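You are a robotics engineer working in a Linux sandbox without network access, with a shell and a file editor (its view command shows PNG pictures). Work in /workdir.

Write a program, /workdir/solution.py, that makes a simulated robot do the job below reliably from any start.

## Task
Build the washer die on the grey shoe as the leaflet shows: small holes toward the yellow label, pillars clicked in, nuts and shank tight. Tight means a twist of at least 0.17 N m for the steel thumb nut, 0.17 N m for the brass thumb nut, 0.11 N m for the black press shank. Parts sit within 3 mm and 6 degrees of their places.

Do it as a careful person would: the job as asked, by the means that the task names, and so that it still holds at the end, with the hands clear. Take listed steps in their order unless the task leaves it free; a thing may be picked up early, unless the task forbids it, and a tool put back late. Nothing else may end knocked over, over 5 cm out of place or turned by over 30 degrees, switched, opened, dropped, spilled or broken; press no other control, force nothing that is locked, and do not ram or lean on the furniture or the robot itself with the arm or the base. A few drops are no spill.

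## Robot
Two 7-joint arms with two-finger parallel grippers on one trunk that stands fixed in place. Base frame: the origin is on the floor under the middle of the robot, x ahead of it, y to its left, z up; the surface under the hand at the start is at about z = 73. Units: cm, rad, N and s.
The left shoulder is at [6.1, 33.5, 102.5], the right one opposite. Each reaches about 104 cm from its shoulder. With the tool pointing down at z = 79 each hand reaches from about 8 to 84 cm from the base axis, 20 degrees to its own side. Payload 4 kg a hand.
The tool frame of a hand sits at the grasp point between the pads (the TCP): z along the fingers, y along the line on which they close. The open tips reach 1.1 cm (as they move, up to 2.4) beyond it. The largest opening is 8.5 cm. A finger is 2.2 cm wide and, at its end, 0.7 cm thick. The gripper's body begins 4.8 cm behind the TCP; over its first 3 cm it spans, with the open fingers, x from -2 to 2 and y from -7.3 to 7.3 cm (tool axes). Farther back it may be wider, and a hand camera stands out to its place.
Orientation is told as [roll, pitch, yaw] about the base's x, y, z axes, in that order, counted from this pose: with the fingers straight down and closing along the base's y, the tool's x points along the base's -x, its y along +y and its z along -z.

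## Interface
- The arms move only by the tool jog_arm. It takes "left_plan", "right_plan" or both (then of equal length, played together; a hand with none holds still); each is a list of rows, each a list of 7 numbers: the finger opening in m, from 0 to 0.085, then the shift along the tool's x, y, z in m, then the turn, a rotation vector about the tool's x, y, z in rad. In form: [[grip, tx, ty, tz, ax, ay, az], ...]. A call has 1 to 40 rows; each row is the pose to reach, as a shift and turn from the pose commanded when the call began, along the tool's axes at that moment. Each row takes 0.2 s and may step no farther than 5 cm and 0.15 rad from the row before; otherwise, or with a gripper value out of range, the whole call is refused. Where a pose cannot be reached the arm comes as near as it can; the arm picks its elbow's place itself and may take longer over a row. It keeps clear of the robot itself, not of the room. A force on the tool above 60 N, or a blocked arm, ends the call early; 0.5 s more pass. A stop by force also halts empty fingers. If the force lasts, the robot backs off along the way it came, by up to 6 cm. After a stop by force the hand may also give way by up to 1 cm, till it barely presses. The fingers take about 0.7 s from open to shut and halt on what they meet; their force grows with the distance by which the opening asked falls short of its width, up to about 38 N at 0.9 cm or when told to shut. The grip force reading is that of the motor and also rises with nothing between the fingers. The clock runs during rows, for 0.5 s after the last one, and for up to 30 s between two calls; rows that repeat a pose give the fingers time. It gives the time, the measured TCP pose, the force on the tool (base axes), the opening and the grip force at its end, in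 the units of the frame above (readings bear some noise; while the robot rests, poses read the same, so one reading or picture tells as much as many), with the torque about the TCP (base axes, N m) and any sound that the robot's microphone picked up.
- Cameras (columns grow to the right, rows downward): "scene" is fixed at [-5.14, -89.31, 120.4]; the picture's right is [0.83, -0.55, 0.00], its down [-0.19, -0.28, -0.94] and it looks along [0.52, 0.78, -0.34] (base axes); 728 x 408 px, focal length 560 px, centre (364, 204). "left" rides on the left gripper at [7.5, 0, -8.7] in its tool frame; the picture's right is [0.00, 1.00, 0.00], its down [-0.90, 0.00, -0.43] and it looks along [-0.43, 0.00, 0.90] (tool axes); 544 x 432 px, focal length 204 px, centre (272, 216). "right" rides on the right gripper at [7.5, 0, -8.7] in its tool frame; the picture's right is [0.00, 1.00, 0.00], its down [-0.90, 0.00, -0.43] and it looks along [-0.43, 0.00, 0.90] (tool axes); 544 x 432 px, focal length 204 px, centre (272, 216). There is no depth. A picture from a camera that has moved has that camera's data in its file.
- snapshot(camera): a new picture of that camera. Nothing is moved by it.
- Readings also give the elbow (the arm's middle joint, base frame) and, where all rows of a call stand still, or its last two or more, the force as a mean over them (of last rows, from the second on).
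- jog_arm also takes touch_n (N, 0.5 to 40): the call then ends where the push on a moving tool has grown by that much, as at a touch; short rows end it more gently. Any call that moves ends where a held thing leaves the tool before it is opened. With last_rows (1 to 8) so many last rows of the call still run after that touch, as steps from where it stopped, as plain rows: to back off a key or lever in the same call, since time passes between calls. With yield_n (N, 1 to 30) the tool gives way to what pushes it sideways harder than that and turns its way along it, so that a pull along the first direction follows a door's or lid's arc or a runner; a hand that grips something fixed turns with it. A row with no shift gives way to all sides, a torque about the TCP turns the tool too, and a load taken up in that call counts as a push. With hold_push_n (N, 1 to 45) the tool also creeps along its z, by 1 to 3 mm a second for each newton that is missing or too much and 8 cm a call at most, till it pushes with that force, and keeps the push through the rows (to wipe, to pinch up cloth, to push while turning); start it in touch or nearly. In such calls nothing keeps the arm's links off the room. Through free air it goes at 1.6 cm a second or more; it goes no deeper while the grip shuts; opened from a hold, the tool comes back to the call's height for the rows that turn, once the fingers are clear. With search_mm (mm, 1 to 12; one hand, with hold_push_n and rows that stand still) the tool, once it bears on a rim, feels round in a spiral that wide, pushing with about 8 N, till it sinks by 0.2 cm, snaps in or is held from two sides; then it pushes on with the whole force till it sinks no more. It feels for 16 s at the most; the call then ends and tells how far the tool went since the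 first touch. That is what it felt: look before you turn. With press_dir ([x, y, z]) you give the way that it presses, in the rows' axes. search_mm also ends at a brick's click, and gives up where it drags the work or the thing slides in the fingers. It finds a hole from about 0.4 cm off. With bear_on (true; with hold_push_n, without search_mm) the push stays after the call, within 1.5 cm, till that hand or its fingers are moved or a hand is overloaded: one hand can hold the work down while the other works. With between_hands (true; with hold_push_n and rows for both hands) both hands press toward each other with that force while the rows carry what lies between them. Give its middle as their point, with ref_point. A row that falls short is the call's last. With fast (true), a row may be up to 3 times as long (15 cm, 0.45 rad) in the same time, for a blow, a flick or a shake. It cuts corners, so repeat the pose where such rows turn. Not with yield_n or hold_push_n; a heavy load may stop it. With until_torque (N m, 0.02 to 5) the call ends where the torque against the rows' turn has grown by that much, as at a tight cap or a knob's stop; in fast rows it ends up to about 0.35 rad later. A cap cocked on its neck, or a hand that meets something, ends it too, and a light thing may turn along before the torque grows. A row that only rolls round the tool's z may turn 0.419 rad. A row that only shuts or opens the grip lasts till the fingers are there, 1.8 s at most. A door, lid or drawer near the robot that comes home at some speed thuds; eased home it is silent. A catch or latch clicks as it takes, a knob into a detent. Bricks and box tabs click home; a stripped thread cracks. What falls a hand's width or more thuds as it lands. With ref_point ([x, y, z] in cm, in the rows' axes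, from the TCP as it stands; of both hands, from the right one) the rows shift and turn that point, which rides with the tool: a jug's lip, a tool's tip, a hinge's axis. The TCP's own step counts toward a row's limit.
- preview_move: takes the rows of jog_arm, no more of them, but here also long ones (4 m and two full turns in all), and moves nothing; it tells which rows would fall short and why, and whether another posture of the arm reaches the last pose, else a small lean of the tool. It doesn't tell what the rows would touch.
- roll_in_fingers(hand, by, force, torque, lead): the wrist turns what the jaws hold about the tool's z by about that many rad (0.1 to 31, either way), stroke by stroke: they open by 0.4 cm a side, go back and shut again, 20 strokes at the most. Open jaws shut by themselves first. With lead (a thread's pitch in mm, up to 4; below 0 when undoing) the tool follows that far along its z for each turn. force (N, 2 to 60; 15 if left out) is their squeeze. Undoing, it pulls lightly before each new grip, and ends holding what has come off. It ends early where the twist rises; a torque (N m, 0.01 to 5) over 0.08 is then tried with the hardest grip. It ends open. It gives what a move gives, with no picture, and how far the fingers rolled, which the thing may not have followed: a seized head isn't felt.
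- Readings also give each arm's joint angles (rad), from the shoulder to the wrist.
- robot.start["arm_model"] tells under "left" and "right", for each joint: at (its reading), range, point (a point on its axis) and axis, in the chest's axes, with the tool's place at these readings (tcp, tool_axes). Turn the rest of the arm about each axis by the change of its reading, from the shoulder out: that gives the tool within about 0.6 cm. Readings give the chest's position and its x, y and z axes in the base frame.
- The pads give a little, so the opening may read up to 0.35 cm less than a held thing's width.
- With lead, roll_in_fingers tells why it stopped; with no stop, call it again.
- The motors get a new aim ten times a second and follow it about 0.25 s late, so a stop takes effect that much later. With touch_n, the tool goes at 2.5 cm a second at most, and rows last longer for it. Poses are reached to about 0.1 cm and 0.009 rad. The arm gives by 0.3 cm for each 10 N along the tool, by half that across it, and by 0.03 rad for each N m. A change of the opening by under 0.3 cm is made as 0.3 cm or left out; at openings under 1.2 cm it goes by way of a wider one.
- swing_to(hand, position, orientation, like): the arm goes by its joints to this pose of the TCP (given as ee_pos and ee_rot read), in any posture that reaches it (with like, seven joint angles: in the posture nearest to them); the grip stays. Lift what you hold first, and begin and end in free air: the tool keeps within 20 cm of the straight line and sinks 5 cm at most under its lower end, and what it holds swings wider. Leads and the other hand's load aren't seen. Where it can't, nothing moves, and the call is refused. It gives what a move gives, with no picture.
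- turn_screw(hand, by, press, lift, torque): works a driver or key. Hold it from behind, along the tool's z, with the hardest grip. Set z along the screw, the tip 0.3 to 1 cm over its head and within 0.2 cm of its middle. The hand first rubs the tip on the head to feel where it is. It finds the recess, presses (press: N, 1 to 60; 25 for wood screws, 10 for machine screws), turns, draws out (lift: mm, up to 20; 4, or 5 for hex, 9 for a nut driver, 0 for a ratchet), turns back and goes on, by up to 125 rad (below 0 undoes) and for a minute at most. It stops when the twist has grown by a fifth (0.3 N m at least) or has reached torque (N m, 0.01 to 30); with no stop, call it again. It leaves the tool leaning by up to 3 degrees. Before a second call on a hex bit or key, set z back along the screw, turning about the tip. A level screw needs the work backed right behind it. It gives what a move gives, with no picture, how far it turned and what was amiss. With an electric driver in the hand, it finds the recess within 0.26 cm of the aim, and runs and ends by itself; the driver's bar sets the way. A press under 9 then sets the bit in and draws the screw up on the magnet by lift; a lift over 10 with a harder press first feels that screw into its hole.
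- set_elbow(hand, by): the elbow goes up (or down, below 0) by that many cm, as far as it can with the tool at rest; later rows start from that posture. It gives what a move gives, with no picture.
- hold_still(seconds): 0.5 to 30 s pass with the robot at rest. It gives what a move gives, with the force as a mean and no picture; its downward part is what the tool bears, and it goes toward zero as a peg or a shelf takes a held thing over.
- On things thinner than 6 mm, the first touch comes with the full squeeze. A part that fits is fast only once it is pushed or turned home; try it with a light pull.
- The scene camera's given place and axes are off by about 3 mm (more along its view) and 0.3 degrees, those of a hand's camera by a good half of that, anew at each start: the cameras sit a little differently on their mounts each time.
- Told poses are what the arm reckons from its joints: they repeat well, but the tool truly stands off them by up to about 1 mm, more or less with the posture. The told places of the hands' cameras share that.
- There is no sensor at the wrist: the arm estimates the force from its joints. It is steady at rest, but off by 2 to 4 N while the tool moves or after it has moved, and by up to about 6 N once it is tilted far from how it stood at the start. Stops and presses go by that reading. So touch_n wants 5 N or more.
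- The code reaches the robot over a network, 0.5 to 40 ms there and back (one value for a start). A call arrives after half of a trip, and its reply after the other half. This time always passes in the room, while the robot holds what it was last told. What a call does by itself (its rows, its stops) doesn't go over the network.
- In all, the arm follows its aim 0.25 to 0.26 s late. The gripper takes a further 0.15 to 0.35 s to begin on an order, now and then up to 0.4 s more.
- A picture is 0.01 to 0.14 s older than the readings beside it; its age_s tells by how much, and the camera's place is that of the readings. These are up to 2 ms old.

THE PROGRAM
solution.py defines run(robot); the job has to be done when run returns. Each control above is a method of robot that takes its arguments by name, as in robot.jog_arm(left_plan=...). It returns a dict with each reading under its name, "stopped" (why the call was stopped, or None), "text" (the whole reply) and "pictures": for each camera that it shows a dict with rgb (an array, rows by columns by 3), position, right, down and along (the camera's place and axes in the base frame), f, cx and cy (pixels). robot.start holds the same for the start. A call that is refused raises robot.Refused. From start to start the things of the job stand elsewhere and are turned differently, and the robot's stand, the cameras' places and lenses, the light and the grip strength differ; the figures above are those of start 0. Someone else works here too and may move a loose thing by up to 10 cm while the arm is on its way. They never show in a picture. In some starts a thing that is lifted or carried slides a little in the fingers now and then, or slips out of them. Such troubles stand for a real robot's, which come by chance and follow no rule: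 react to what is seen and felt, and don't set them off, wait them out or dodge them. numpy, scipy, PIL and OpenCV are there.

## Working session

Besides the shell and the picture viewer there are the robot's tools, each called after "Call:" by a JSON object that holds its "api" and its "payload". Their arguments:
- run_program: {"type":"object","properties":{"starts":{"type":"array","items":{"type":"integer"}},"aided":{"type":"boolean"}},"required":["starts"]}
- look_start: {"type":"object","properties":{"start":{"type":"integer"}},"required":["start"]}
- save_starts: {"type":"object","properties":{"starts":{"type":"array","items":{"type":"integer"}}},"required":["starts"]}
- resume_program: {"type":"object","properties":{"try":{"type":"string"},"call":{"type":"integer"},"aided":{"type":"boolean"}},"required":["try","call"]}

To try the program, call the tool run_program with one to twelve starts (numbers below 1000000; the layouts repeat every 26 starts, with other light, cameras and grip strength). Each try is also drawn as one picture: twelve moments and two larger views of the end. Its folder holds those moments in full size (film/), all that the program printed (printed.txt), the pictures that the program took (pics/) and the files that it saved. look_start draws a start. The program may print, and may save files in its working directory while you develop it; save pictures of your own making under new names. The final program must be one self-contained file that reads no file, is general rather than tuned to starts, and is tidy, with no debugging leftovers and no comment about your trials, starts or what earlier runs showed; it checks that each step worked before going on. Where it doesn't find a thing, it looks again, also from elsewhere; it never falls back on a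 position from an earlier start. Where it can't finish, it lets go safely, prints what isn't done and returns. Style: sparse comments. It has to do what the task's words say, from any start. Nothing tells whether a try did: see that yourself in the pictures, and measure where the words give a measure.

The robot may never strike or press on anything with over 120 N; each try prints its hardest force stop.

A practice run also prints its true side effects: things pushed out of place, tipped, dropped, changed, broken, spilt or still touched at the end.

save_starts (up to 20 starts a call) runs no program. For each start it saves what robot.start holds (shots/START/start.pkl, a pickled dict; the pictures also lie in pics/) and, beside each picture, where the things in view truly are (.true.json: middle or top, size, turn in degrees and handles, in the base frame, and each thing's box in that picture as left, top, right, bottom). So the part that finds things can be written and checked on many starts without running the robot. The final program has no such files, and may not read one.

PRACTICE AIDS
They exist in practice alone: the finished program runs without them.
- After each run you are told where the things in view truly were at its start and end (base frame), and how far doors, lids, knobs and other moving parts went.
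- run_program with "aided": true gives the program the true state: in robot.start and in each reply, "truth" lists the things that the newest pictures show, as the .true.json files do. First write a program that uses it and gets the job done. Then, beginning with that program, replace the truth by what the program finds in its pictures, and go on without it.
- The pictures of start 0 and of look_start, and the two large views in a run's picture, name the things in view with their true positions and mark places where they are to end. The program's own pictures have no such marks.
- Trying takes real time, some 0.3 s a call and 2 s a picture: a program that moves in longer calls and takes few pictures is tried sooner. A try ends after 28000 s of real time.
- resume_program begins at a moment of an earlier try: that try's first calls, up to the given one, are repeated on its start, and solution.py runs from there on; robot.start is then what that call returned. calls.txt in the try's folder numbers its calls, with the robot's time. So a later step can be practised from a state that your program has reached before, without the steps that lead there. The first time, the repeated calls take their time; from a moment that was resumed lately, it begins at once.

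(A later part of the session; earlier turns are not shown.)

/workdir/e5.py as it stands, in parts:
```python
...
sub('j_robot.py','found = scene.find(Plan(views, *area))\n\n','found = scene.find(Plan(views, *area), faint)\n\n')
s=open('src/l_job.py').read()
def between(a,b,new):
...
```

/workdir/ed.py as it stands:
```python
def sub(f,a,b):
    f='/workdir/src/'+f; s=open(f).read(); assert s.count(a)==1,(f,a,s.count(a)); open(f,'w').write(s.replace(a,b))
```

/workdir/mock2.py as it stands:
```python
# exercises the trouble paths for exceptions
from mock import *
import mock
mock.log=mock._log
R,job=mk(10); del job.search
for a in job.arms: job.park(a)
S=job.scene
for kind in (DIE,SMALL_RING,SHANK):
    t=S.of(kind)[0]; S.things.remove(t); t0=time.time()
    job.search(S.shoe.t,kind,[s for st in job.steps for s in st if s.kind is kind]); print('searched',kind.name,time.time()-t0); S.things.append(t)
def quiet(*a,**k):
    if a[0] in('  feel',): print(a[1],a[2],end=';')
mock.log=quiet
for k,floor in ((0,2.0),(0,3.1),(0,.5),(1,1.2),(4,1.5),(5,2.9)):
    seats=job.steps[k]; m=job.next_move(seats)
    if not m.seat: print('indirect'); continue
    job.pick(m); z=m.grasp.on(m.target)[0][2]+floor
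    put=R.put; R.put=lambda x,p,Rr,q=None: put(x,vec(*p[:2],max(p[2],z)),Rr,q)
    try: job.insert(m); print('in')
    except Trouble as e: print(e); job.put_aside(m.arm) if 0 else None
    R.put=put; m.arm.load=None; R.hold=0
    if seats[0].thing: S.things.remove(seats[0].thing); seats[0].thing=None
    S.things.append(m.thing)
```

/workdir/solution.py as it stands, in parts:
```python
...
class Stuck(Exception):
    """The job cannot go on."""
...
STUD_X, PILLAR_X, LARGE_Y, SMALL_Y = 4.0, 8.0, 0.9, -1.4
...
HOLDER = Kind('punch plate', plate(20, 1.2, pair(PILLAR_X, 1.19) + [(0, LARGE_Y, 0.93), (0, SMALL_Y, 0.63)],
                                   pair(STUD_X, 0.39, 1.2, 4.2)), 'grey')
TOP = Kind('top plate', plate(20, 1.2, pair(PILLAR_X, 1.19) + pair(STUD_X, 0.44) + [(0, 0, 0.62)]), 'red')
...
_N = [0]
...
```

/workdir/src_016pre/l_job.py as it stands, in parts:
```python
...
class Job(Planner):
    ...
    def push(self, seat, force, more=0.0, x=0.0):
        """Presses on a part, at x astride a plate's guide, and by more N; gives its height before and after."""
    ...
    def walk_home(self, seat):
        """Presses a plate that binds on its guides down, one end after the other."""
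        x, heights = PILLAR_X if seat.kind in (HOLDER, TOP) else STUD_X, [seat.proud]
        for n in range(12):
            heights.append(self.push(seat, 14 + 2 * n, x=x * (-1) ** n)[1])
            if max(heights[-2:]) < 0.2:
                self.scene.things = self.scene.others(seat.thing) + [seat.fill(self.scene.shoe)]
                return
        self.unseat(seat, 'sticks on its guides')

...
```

```bash
cd /workdir && grep -E "pushed|feel|held|base|LOST|TROUBLE" runs/018_start22/log.txt | cut -c1-120; ls runs/018_start22/pics | head -20; ls runs/018_start22/film
```

```text
  held: moved 0.06 [-0.04  0.03  0.  ] spin [ 0.   -0.   -0.03] score 0.63
  base: moved [ 0.05 -0.04  0.  ] yaw -0.01 agr 0.44
  held: moved 0.03 [ 0.01 -0.02 -0.  ] spin [-0.   -0.   -0.02] score 0.68
  feel 0 left 3.33 xy [0.04 0.02] yaw -0.04
  held: moved 0.02 [0.   0.01 0.  ] spin [-0.   -0.   -0.03] score 0.64
  feel 0 left 3.04 xy [ 0.02 -0.01] yaw -0.04
  held: moved 0.04 [-0.04 -0.   -0.  ] spin [ 0.   -0.   -0.07] score 0.65
  feel 0 left 2.88 xy [ 0.04 -0.01] yaw -0.04
  held: moved 0.03 [-0.02  0.01 -0.  ] spin [-0.    0.    0.09] score 0.64
  feel 0 left 2.79 xy [ 0.04 -0.02] yaw 0.07
  held: moved 0.02 [-0.01 -0.01 -0.  ] spin [-0.    0.   -0.05] score 0.63
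  feel 1 left 2.75 xy [ 0.03 -0.03] yaw -0.1
  pushed 0.64 0.53
  pushed 3.01 2.77
  pushed 0.46 0.46
  pushed 2.74 2.76
  pushed 0.47 0.45
  pushed 2.71 2.43
    #622 2379s l jog_a  [57.31  0.96 85.07] F [-0.7  2.   0.2] T [-0.27 -0.17 -0.07] w 3.16 t 1580 stopped in row 4 (lef
  pushed 0.41 0.41
    #632 2428s l jog_a  [57.35 16.98 86.85] F [ 0.5  1.1 -0.5] T [-0.03 -0.05 -0.19] w 3.24 t 1597 stopped in row 4 (lef
  pushed 2.44 2.34
  pushed 0.4 0.39
    #652 2526s l jog_a  [57.32 16.96 86.65] F [ 0.9  1.6 -0.3] T [-0.17  0.14  0.  ] w 3.16 t 1635 stopped in row 4 (lef
  pushed 2.36 1.94
    #662 2575s l jog_a  [57.3   1.04 85.2 ] F [ 0.   1.6 -0.4] T [-0.18 -0.06  0.  ] w 2.83 t 1654 stopped in row 4 (lef
  pushed 0.34 0.34
  pushed 1.92 0.99
LOST the punch plate sticks on its guides
581_left.json
581_left.png
583_left.json
583_left.png
587_left.json
587_left.png
592_left.json
592_left.png
596_left.json
596_left.png
598_left.json
598_left.png
600_left.json
600_left.png
602_left.json
602_left.png
604_left.json
604_left.png
734_left.json
734_left.png
00_0s.png
01_45s.png
02_83s.png
03_146s.png
04_209s.png
05_340s.png
06_471s.png
07_751s.png
08_1129s.png
09_1319s.png
10_1542s.png
11_1748s.png
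```

View /workdir/runs/018_start22/film.png

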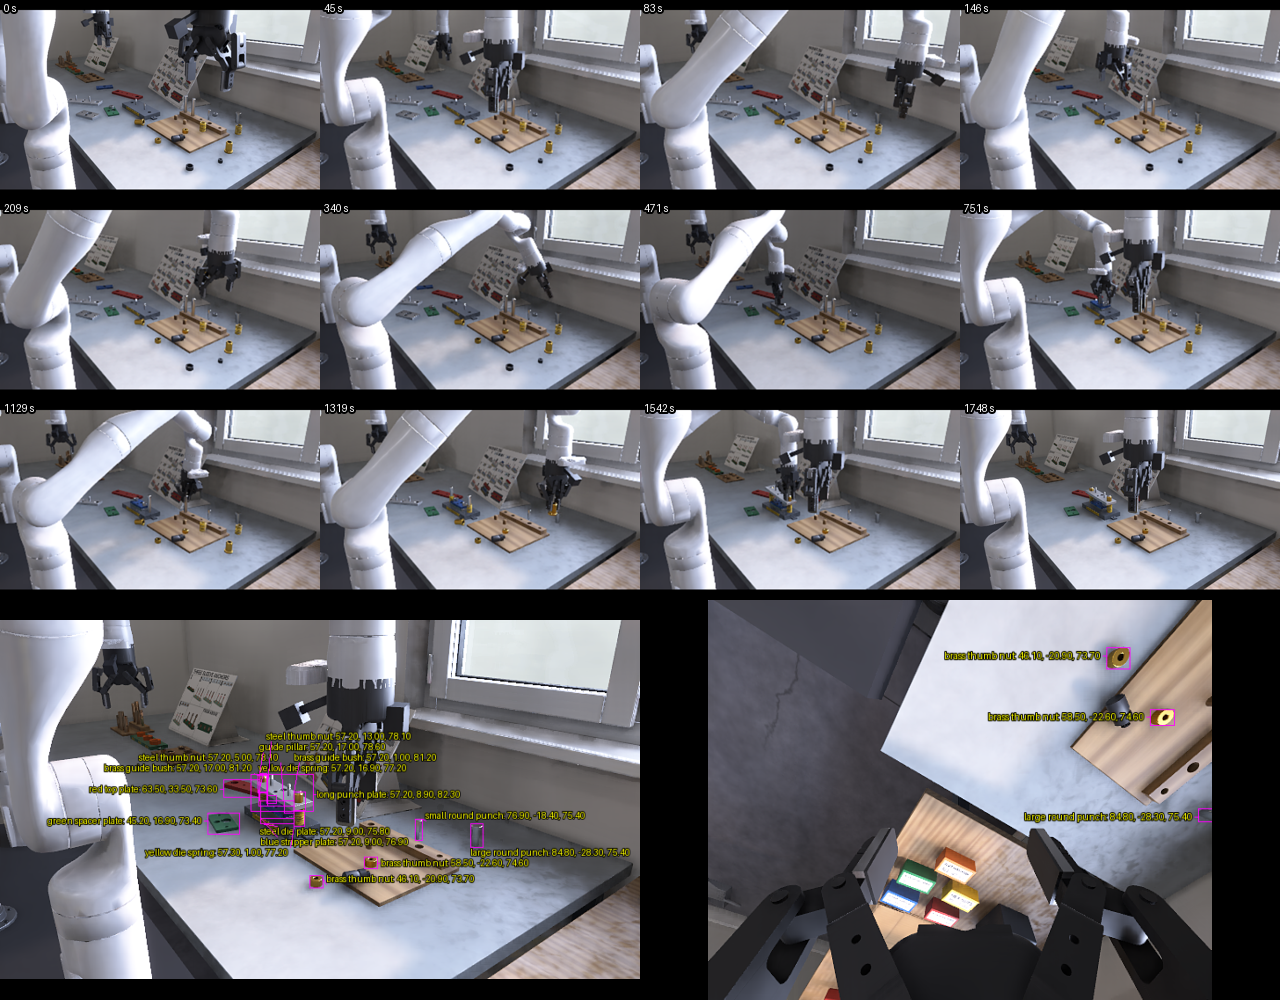

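```bash
cd /workdir && python3 - <<'E'
from ed import sub
sub('l_job.py','''        """Presses a plate that binds on its guides down, one end after the other."""
        x, heights = PILLAR_X if seat.kind in (HOLDER, TOP) else STUD_X, [seat.proud]
        for n in range(12):
            heights.append(self.push(seat, 14 + 2 * n, x=x * (-1) ** n)[1])
            if max(heights[-2:]) < 0.2:
''','''        """Presses down a plate that binds on its guides, always at its higher end."""
        x = PILLAR_X if seat.kind in (HOLDER, TOP) else STUD_X
        heights = {x: np.inf, -x: np.inf}
        for n in range(12):
            end = max(heights, key=heights.get)
            heights[end] = self.push(seat, min(45, 18 + 9 * n), x=end)[1]
            if max(heights.values()) < 0.2:
''')
E
cat > hook.py <<'E'

_cp = checkpoint
def checkpoint(job):
    _cp(job)
    if job.steps[8][0].done or _N[0] > 660: raise Stuck('test over')
E
python3 build.py && cat hook.py >> solution.py; for d in runs/014_start* runs/015_start*; do echo -n "${d#runs/}:"; awk '/^MOVE <punch plate/{p=1} /^MOVE <large punch/{p=0} p&&/feel/{n++} p&&/feel . rock/{r++} END{printf "%d/%d  ", n, r}' $d/log.txt; done
```

```text
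2291 lines
014_start0:0/0  014_start1:28/14  014_start10:8/0  014_start11:8/0  014_start12:8/0  014_start2:0/0  014_start3:0/0  014_start4:8/0  014_start5:10/5  014_start6:7/0  014_start7:10/7  014_start9:25/12  015_start13:0/0  015_start14:8/0  015_start15:8/0  015_start16:9/0  015_start17:46/14  015_start18:0/0  015_start19:0/0  015_start20:0/0  015_start21:14/9  015_start22:18/8  015_start23:12/6  015_start24:11/7  
```

Call:
{"api": "resume_program", "payload": {"try": "015_start22", "call": 528, "aided": true}}

```text
start 22: the program ran to its end; ended at 1559 s after 78 calls; force stops 0; side effects: none; picture: runs/019_start22/film.png
truly, at the start (base frame, cm): steel die plate middle [34.0, 18.8, 73.6], turned -65.0 degrees; small die ring middle [54.8, -43.9, 73.6], turned 3.0 degrees; large die ring middle [44.2, -40.4, 73.6], turned 150.0 degrees; blue stripper plate middle [59.5, 55.5, 73.5], turned -20.0 degrees; long punch plate middle [38.7, 37.5, 75.1], turned 130.0 degrees; green spacer plate middle [45.2, 16.9, 73.4], turned -103.0 degrees; red top plate middle [63.5, 33.5, 73.6], turned -73.0 degrees; small round punch middle [76.9, -18.4, 75.4], turned -101.0 degrees; large round punch middle [84.8, -28.3, 75.4], turned 58.0 degrees; yellow die spring middle [76.1, -35.1, 75.0], turned 46.0 degrees; brass guide bush middle [62.2, -41.3, 75.0], turned 140.0 degrees; yellow die spring middle [65.0, -25.9, 75.9], turned -49.0 degrees; brass guide bush middle [48.6, -3.8, 74.3], turned 39.0 degrees; steel thumb nut middle [46.5, 19.2, 74.5], turned 49.0 degrees; brass thumb nut middle [46.1, -20.9, 73.7], turned 17.0 degrees; guide pillar middle [70.0, -10.0, 78.9], turned -90.0 degrees
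truly, at the end (base frame, cm): steel die plate middle [57.2, 9.0, 75.8], turned -90.0 degrees; small die ring middle [55.8, 8.9, 75.8], turned 109.0 degrees; large die ring middle [58.2, 9.0, 75.8], turned 105.0 degrees; blue stripper plate middle [57.2, 9.0, 76.9], turned -90.0 degrees; long punch plate middle [57.2, 8.9, 81.9], turned -90.0 degrees; green spacer plate middle [45.2, 16.9, 73.4], turned -103.0 degrees; red top plate middle [63.5, 33.5, 73.6], turned -73.0 degrees; small round punch middle [76.9, -18.4, 75.4], turned -101.0 degrees; large round punch middle [84.8, -28.3, 75.4], turned 58.0 degrees; yellow die spring middle [57.2, 16.9, 77.2], turned 76.0 degrees; brass guide bush middle [57.2, 1.0, 81.2], turned -135.0 degrees; yellow die spring middle [57.3, 1.0, 77.2], turned 131.0 degrees; brass guide bush middle [57.2, 17.0, 81.2], turned 15.0 degrees; steel thumb nut middle [57.2, 5.0, 78.1], turned 76.0 degrees; brass thumb nut middle [46.1, -20.9, 73.7], turned 17.0 degrees; guide pillar middle [57.2, 17.0, 78.6], turned -150.0 degrees
Stopped: test over
Not done: large punch, small punch, spacer plate, top plate, brass thumb nut, brass thumb nut, press shank
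```

```bash
cd /workdir; grep -E "pushed|feel|sits|LOST|TROUBLE|hold_push" runs/019_start22/log.txt | cut -c1-150; grep -E "feel|sits punch|held: moved [1-9]" <(awk '/^MOVE <punch plate/{p=1} /^MOVE <large punch/{p=0} p' runs/015_start17/log.txt) | cut -c1-60 | awk '{printf "%s; ", $0}' | sed 's/xy[^;]*;/;/g; s/  */ /g' | cut -c1-1500
```

```text
  feel 0 left 3.25 xy [ 0.01 -0.  ] yaw -0.04
  feel 0 left 2.95 xy [ 0.01 -0.02] yaw -0.04
  feel 0 left 2.66 xy [ 0.04 -0.03] yaw -0.04
  feel 0 left 2.61 xy [ 0.06 -0.07] yaw -0.04
  feel 1 left 2.58 xy [ 0.01 -0.06] yaw 0.02
    #561 111s l jog_a {'hold_push_n': 18} [57.37  0.96 83.79] F [-1.9  4.1 17.6] T [ 0.21  0.22 -0.09] w 3.24 t 1472 
  pushed 0.5 0.47
    #571 148s l jog_a {'hold_push_n': 27} [57.49 17.   85.74] F [-1.9  3.9 25.9] T [ 0.12  0.51 -0.01] w 2.92 t 1488 
  pushed 2.87 2.46
    #579 180s l jog_a {'hold_push_n': 36} [57.43 16.97 84.67] F [-4.8  6.1 29.6] T [0.14 0.46 0.14] w 3.05 t 1501 
  pushed 2.42 1.39
    #587 217s l jog_a {'hold_push_n': 45} [57.51 16.91 83.39] F [-9.   7.  43.5] T [-0.28  0.75  0.17] w 3.32 t 1515 
  pushed 1.4 0.11
    #597 278s l jog_a {'hold_push_n': 45} [57.66  0.81 83.36] F [-5.8  7.6 43.1] T [ 0.05  0.96 -0.09] w 3.32 t 1535 
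  pushed 0.09 0.09
  sits punch plate [ 0.   -0.08  0.01] tilt 0.47 agr 0.82
 feel 0 left 3.27 ; feel 0 left 2.91 ; feel 0 left 2.86 ; feel 1 left 2.8 ; feel 2 rock left 2.44 ; held: moved 1.03 [ 0.19 -0. 0.01] spin [ 0.03 -5.77 -0.; feel 0 rock left 2.25 ; held: moved 1.23 [ 0.19 -0.01 0.07] spin [ 0.01 -6.9 0.; feel 0 rock left 2.18 ; feel 1 left 2.22 ; held: moved 1.14 [ 0.19 -0.04 0.08] spin [-0.02 -6.47 0.; feel 2 rock left 2.09 ; feel 3 left 2.07 ; feel 4 left 2.03 ; feel 0 left 2.13 ; feel 1 left 2.05 ; held: moved 1.18 [0.17 0. 0.04] spin [-0.03 -6.45 0.06]; feel 2 rock left 2.04 ; feel 3 left 2.03 ; feel 4 left 1.98 ; feel 0 left 2.07 ; feel 1 left 2.07 ; held: moved 1.22 [0.14 0.02 0.06] spin [ 0.1 -6.64 -0.18]; feel 2 rock left 2.05 ; feel 3 left 2.07 ; feel 4 left 2.09 ; feel 5 left 2.09 ; held: moved 1.04 [ 0.1 -0.03 0.05] spin [ 0.09 -5.65 -0.; feel 6 rock left 2.05 ; feel 7 left 2.1 ; feel 8 left 2.03 ; feel 9 left 2.05 ; feel 10 rock left 2.06 ; feel 11 left 2.03 ; feel 12 left 2.05 ; feel 13 left 2.06 ; feel 14 rock left 1.76 ; feel 0 rock left 1.8 ; feel 1 left 1.99 ; feel 2 rock left 2.05 ; feel 3 left 2.12 ; feel 4 left 2.11 ; feel 5 left 2.09 ; feel 6 rock left 1.85 ; feel 7 left 1.91 ; feel 8 left 1.94 ; feel 9 left 1.98 ; feel 10 rock left 1.63 ; feel 0 rock left 1.24 ; feel 0 rock left 0.79 ; feel 0 rock left 0.38 ; feel 0 rock left -0.03 ; sits punch plate [-0.05 -0.07 -0.02] tilt 0.74 agr 0.86; 
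```

```bash
cd /workdir && grep -l -i crack runs/01[45]*/log.txt; (timeout 500 python3 mock2.py > v/o1.txt 2>&1 &); timeout 500 python3 mock3.py 2>&1 | cut -c1-200 | tail -24; sleep 5; cut -c1-160 v/o1.txt | tail -14
```

```text
1 guide pillar [69.7 41.3 73.8] 0s (True, 'left', np.float64(2.9), 0.68, 'up', np.float64(0.0), 'tilt 0')
2 guide pillar [65.1  4.4 73.8] 0s (True, 'left', np.float64(4.0), 0.85, 'up', np.float64(0.0), 'tilt 0')
3 guide pillar [ 69.9 -49.7  73.8] 1s (True, 'right', np.float64(7.5), -1.57, 'up', np.float64(0.01), 'tilt 90')
4 guide pillar [26.8 23.  78. ] 0s (True, 'right', np.float64(0.0), 0, 'up', np.float64(0.0), 'seat')
0 guide bush [72.5  4.1 74.3] 0s (True, 'left', np.float64(4.4), -0.85, 'up', np.float64(0.0), 'tilt 0')
1 guide bush [ 48.2 -47.2  74.3] 0s (True, 'left', np.float64(4.3), 0.85, 'up', np.float64(0.0), 'tilt 0')
2 guide bush [46.1 49.7 74.3] 0s (True, 'left', np.float64(3.0), 0.68, 'up', np.float64(0.0), 'tilt 0')
3 guide bush [ 46.4 -36.5  74.3] 0s (True, 'right', np.float64(6.4), -0.85, 'up', np.float64(0.0), 'tilt 0')
4 guide bush [ 53.9 -19.   75. ] 5s (True, 'left', np.float64(7.4), 2.4, 'up', np.float64(0.0), 'tilt 90')
0 large punch [73.9 43.4 74.1] 0s (True, 'left', np.float64(3.3), 0.68, 'up', np.float64(0.0), 'tilt 0')
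1 large punch [ 43.6 -10.8  74.1] 0s (True, 'left', np.float64(3.8), 0.68, 'up', np.float64(0.0), 'tilt 0')
2 large punch [37.5 12.3 74.1] 0s (True, 'left', np.float64(3.4), 0.68, 'up', np.float64(0.0), 'tilt 0')
3 large punch [ 73.2 -44.1  74.1] 1s (False, 'right', np.float64(0.0), 0, 'up', np.float64(0.92), 'tilt 0')
4 large punch [33.3 -5.  75.4] 2s (True, 'left', np.float64(6.5), 2.4, 'up', np.float64(0.0), 'tilt 90')
0 small punch [ 37.7 -44.8  73.6] 0s (True, 'right', np.float64(3.4), 0.68, 'up', np.float64(0.0), 'tilt 0')
1 small punch [ 35.9 -40.9  73.6] 0s (True, 'left', np.float64(3.3), 0.68, 'up', np.float64(0.0), 'tilt 0')
2 small punch [41.4 17.2 73.6] 0s (True, 'left', np.float64(3.6), 0.68, 'up', np.float64(0.0), 'tilt 0')
3 small punch [ 76.8 -13.5  73.6] 1s (False, 'right', np.float64(1.1), 0.25, 'up', np.float64(1.37), 'tilt 0')
4 small punch [59.6 42.7 75.4] 2s None
0 press shank [77.5 -0.  74.2] 0s (True, 'left', np.float64(2.5), 0.68, 'up', np.float64(0.0), 'tilt 0')
1 press shank [59.1 49.5 74.2] 0s (True, 'left', np.float64(2.7), 0.68, 'up', np.float64(0.0), 'tilt 0')
2 press shank [50.3 25.8 74.2] 0s (True, 'left', np.float64(3.2), 0.85, 'up', np.float64(0.0), 'tilt 0')
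3 press shank [54.1 28.6 74.2] 0s (True, 'right', np.float64(2.5), 0.68, 'up', np.float64(0.0), 'tilt 0')
4 press shank [65.4 21.1 75.5] 1s (True, 'right', np.float64(7.1), 2.4, 'up', np.float64(0.0), 'tilt 90')
faint [] missing ['die plate']
  fallen [<die plate [62.24  9.04 76.4 ] tilt 3 yaw -90.0 s -0.02>, <die plate [62.24  9.04 76.4 ] tilt 0 yaw -90.0 s -0.02>, <die plate [62.24  9.04 76.4 ] til
  seated? [<die plate [62.24  9.04 75.8 ] tilt 0 yaw -90.0 s -0.08>]
search 200 [] missing ['die plate']
faint [] missing ['die plate']
searched die plate 37.84606981277466
  fallen [<small die ring [60.84  9.04 76.4 ] tilt 32 yaw -90.0 s -0.02>, <small die ring [60.84  9.04 76.4 ] tilt 90 yaw 0.0 s -0.02>, <small die ring [60.84  
  seated? [<small die ring [60.84  9.04 75.8 ] tilt 0 yaw -90.0 s 0.08>]
search 15 [] missing ['small die ring']
faint [] missing ['small die ring']
  fallen [<small die ring [60.84  9.04 76.4 ] tilt 32 yaw -90.0 s -0.02>, <small die ring [60.84  9.04 76.4 ] tilt 90 yaw 0.0 s -0.02>, <small die ring [60.84  
  seated? [<small die ring [60.84  9.04 75.8 ] tilt 0 yaw -90.0 s 0.08>]
search 24 [] missing ['small die ring']
faint [] missing ['small die ring']
```

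```bash
cd /workdir && cat build.py && ls && cat resume.txt; ps aux | grep python | head; tail -5 v/o1.txt; cat src/z_dbg.py
```

```text
import glob,sys,re
final='final' in sys.argv
out=''.join(open(f).read() for f in sorted(glob.glob('/workdir/src/[a-y]*.py')))
if final: out=''.join(l for l in out.splitlines(True) if not l.rstrip().endswith('#DBG')); out=re.sub(r'\n{4,}','\n\n\n',out).rstrip()+'\n'
else: out+='\n\n'+open('/workdir/src/z_dbg.py').read()
open('/workdir/solution.py','w').write(out); compile(out,'solution.py','exec'); print(len(out.splitlines()),'lines')
a1.py
a10.py
a11.py
a12.py
a13.py
a14.py
a15.py
a16.py
a17.py
a18.py
a19.py
a2.py
a3.py
a4.py
a5.py
a6.py
a7.py
a8.py
a9.py
an.py
b1.py
b2.py
b3.py
b4.py
b5.py
b6.py
b7.py
b8.py
build.py
c1.py
crop.py
dv.py
e1.py
e2.py
e3.py
e4.py
e5.py
e6.py
ed.py
ep.py
episodes.pkl
ev.sh
exp1.py
exp2.py
exp3.py
exp_drag.py
geo.py
hook.py
kin0.py
lib0.py
m1.py
m2.py
m3.py
m4.py
meas.py
mock.py
mock2.py
mock3.py
mode.txt
mont.py
mount0.pkl
o1.txt
o2.txt
pics
resume.txt
runs
shots
solution.py
solution_010.py
solution_014.py
solution_015.py
src
src_010
src_014
src_015
src_016pre
src_v1
st.py
start0
t.py
t1.py
t13.py
t14.py
t15.py
t16.py
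t2.py
t3.py
t4.py
t5.py
t6.py
t7.py
t8.py
t9.py
v
015_start22 528
agent    15450  0.0  0.0   4320  2636 ?        S    17:48   0:00 grep python
0 left;0 left;1 left;2 left;3 left;4 left;5 left;6 left;7 left;8 left;9 left;10 left;11 left;12 left;13 left;14 left;15 left;16 left;17 left;18 left;19 left;20 left;21 left;22 left;23 left;24 left;25 left;26 left;27 left;28 left;the die plate did not go in
0 left;0 left;0 left;0 left;0 left;0 left;0 left;0 left;1 left;in
0 left;0 left;1 left;2 left;3 left;4 left;5 left;6 left;7 left;8 left;9 left;10 left;11 left;12 left;13 left;14 left;15 left;16 left;17 left;18 left;19 left;20 left;21 left;22 left;23 left;24 left;25 left;26 left;27 left;28 left;the large die ring did not go in
indirect
0 left;1 left;2 left;3 left;4 left;5 left;6 left;7 left;8 left;9 left;10 left;11 left;12 left;13 left;the guide pillar did not go in
import os, pickle, time
np.set_printoptions(precision=2, suppress=True, linewidth=170)
_RUN = os.path.basename(os.path.dirname(os.getcwd())) == 'runs'
_LOG = open('log.txt', 'w') if _RUN else None
_T0 = time.time()
def log(*a, **k):
    print(*[round(float(x), 2) if isinstance(x, (float, np.floating)) else x for x in a], file=_LOG, flush=True, **k)
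_N = [0]
_NOTES = []
def trace(arm, name, args):
    _N[0] += 1
    extra = [l for l in arm.text.split('\n') if not l.startswith(('left_', 'right_', 'chest', 'time', 'left j', 'right j'))]
    log(f'    #{_N[0]} {time.time()-_T0:.0f}s', arm.side[0], name[:5], {k: v for k, v in args.items() if k in ('touch_n', 'hold_push_n', 'search_mm', 'by', 'torque', 'lead')} or '', arm.pos, 'F', arm.extra[0], 'T', arm.extra[1], 'w', arm.width, 't', round(arm.extra[3]), ' | '.join(extra).replace('the force on the tool changed by as much as was asked; the commanded pose now lies on the row\'s line, as far along as the tool got', 'touch'))
def note_view(arm, view, reply):
    picture = reply['pictures'][arm.side]
    _N[0] += 1
    view.n = _N[0]
    log(f'    #{_N[0]} look', arm.side, view.eye)
    _dump(('view', _N[0], arm.side, arm.width, {k: v for k, v in picture.items() if k != 'rgb'}, reply.get('truth'), arm.pos, arm.axes))
def _dump(x):
    if _RUN:
        with open('notes.pkl', 'ab') as f: pickle.dump(x, f)
def _pack(t): return (t.kind.name, t.R, t.t, t.score, t.fitted)
def note(what, arm, x):
    held = _pack(arm.load.part(arm.pos, arm.axes)) if arm.load else None
    thing = x if isinstance(x, Thing) else x[1] if isinstance(x, tuple) else None
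    _dump((what, _N[0], arm.side, arm.pos, arm.axes, arm.mount.copy(), held, thing and _pack(thing), [_pack(t) for t in _JOB[0].scene.things] if _JOB else []))
_JOB = []
def checkpoint(job):
    _JOB[:] = [job]
    log('  checkpoint', _N[0], 'rss', resource.getrusage(0).ru_maxrss // 1024)
    _dump(('state', _N[0], [_pack(t) for t in job.scene.things], [a.mount.copy() for a in job.arms], [[(s.thing is not None, s.done) for s in step] for step in job.steps], job.active and job.active.side, [(a.aim, a.aim_axes, a.grip, a.clicks, a.load and dict(vars(a.load), kind=a.load.kind.name)) for a in job.arms], [(p, k.name) for p, k in job.lost]))
def read_notes(folder):
    out = []
    with open(f'{folder}/notes.pkl', 'rb') as f:
        while True:
            try: out.append(pickle.load(f))
            except EOFError: return out
_K = {k.name: k for k in PLATES + ROUNDS + (SHOE, BOARD, LEAFLET)}
def unpack(x):
    t = Thing(_K[x[0]], x[1], x[2]); t.score, t.fitted = x[3:5]
    return t
def restore(job):
    _JOB[:] = [job]
    if job.arms[0].robot.start['time'] < 1: return False
    folder, n = open('/workdir/resume.txt').read().split()
    _, _N[0], things, mounts, done, side, arms, lost = [x for x in read_notes(f'/workdir/runs/{folder}') if x[0] == 'state' and x[1] == int(n)][0]
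    job.scene.things = [unpack(t) for t in things]; job.scene.shoe, job.scene.board = job.scene.things[:2]
    job.lost = [(p, _K[k]) for p, k in lost]
    for a, m, st in zip(job.arms, mounts, arms):
        a.mount += m; a.aim, a.aim_axes, a.grip, a.clicks = st[:4]
        if st[4]:
            a.load = Grasp.__new__(Grasp); vars(a.load).update(st[4], kind=_K[st[4]['kind']])
        if a.side == side: job.active = a
    fitted = [t for t in job.scene.things if t.fitted]
    for step, d in zip(job.steps, done):
        for s, (x, s.done) in zip(step, d):
            if x: s.thing = min((t for t in fitted if t.kind is s.kind), key=lambda t: np.linalg.norm(t.t - s.pose(job.scene.shoe).t))
    return True
_survey = Worker.survey
Worker.survey = lambda job: restore(job) or _survey(job)
import resource
_START = int(os.getcwd().split('start')[-1]) if _RUN else -1
_DROPS = {0: [DIE, LARGE_RING, SMALL_RING, STRIPPER, STEEL_NUT], 3: [PILLAR, SPRING, BUSH], 7: [HOLDER, LARGE_PUNCH, SMALL_PUNCH], 9: [SPACER, TOP, BRASS_NUT, SHANK]}.get(_START, [])
def forced_drop(arm, seat):
    if seat.kind in _DROPS:
        _DROPS.remove(seat.kind); log('FORCED DROP', seat.kind.name)
        g = np.random.default_rng(_START + _N[0]); load = arm.load
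        arm.move(arm.aim + np.r_[g.normal(0, 0.8, 2), 0.5], rest=1)
        arm.move(grip=arm.width + 1.0, rest=3); arm.move(grip=0, rest=3)
```

```bash
cd /workdir && wc -l src/*.py
```

```text
    51 src/a_head.py
    93 src/b_solid.py
    91 src/c_view.py
   244 src/d_arm.py
   138 src/e_kinds.py
   156 src/f_fit.py
   168 src/g_find.py
   209 src/h_scene.py
   143 src/i_grasp.py
   265 src/j_robot.py
   263 src/k_plan.py
   398 src/l_job.py
    70 src/z_dbg.py
  2289 total
```

```bash
cd /workdir && python3 build.py && grep -n "hook" solution.py | head -3; rm -rf src_020; cp -r src src_020
```

```text
2291 lines
```

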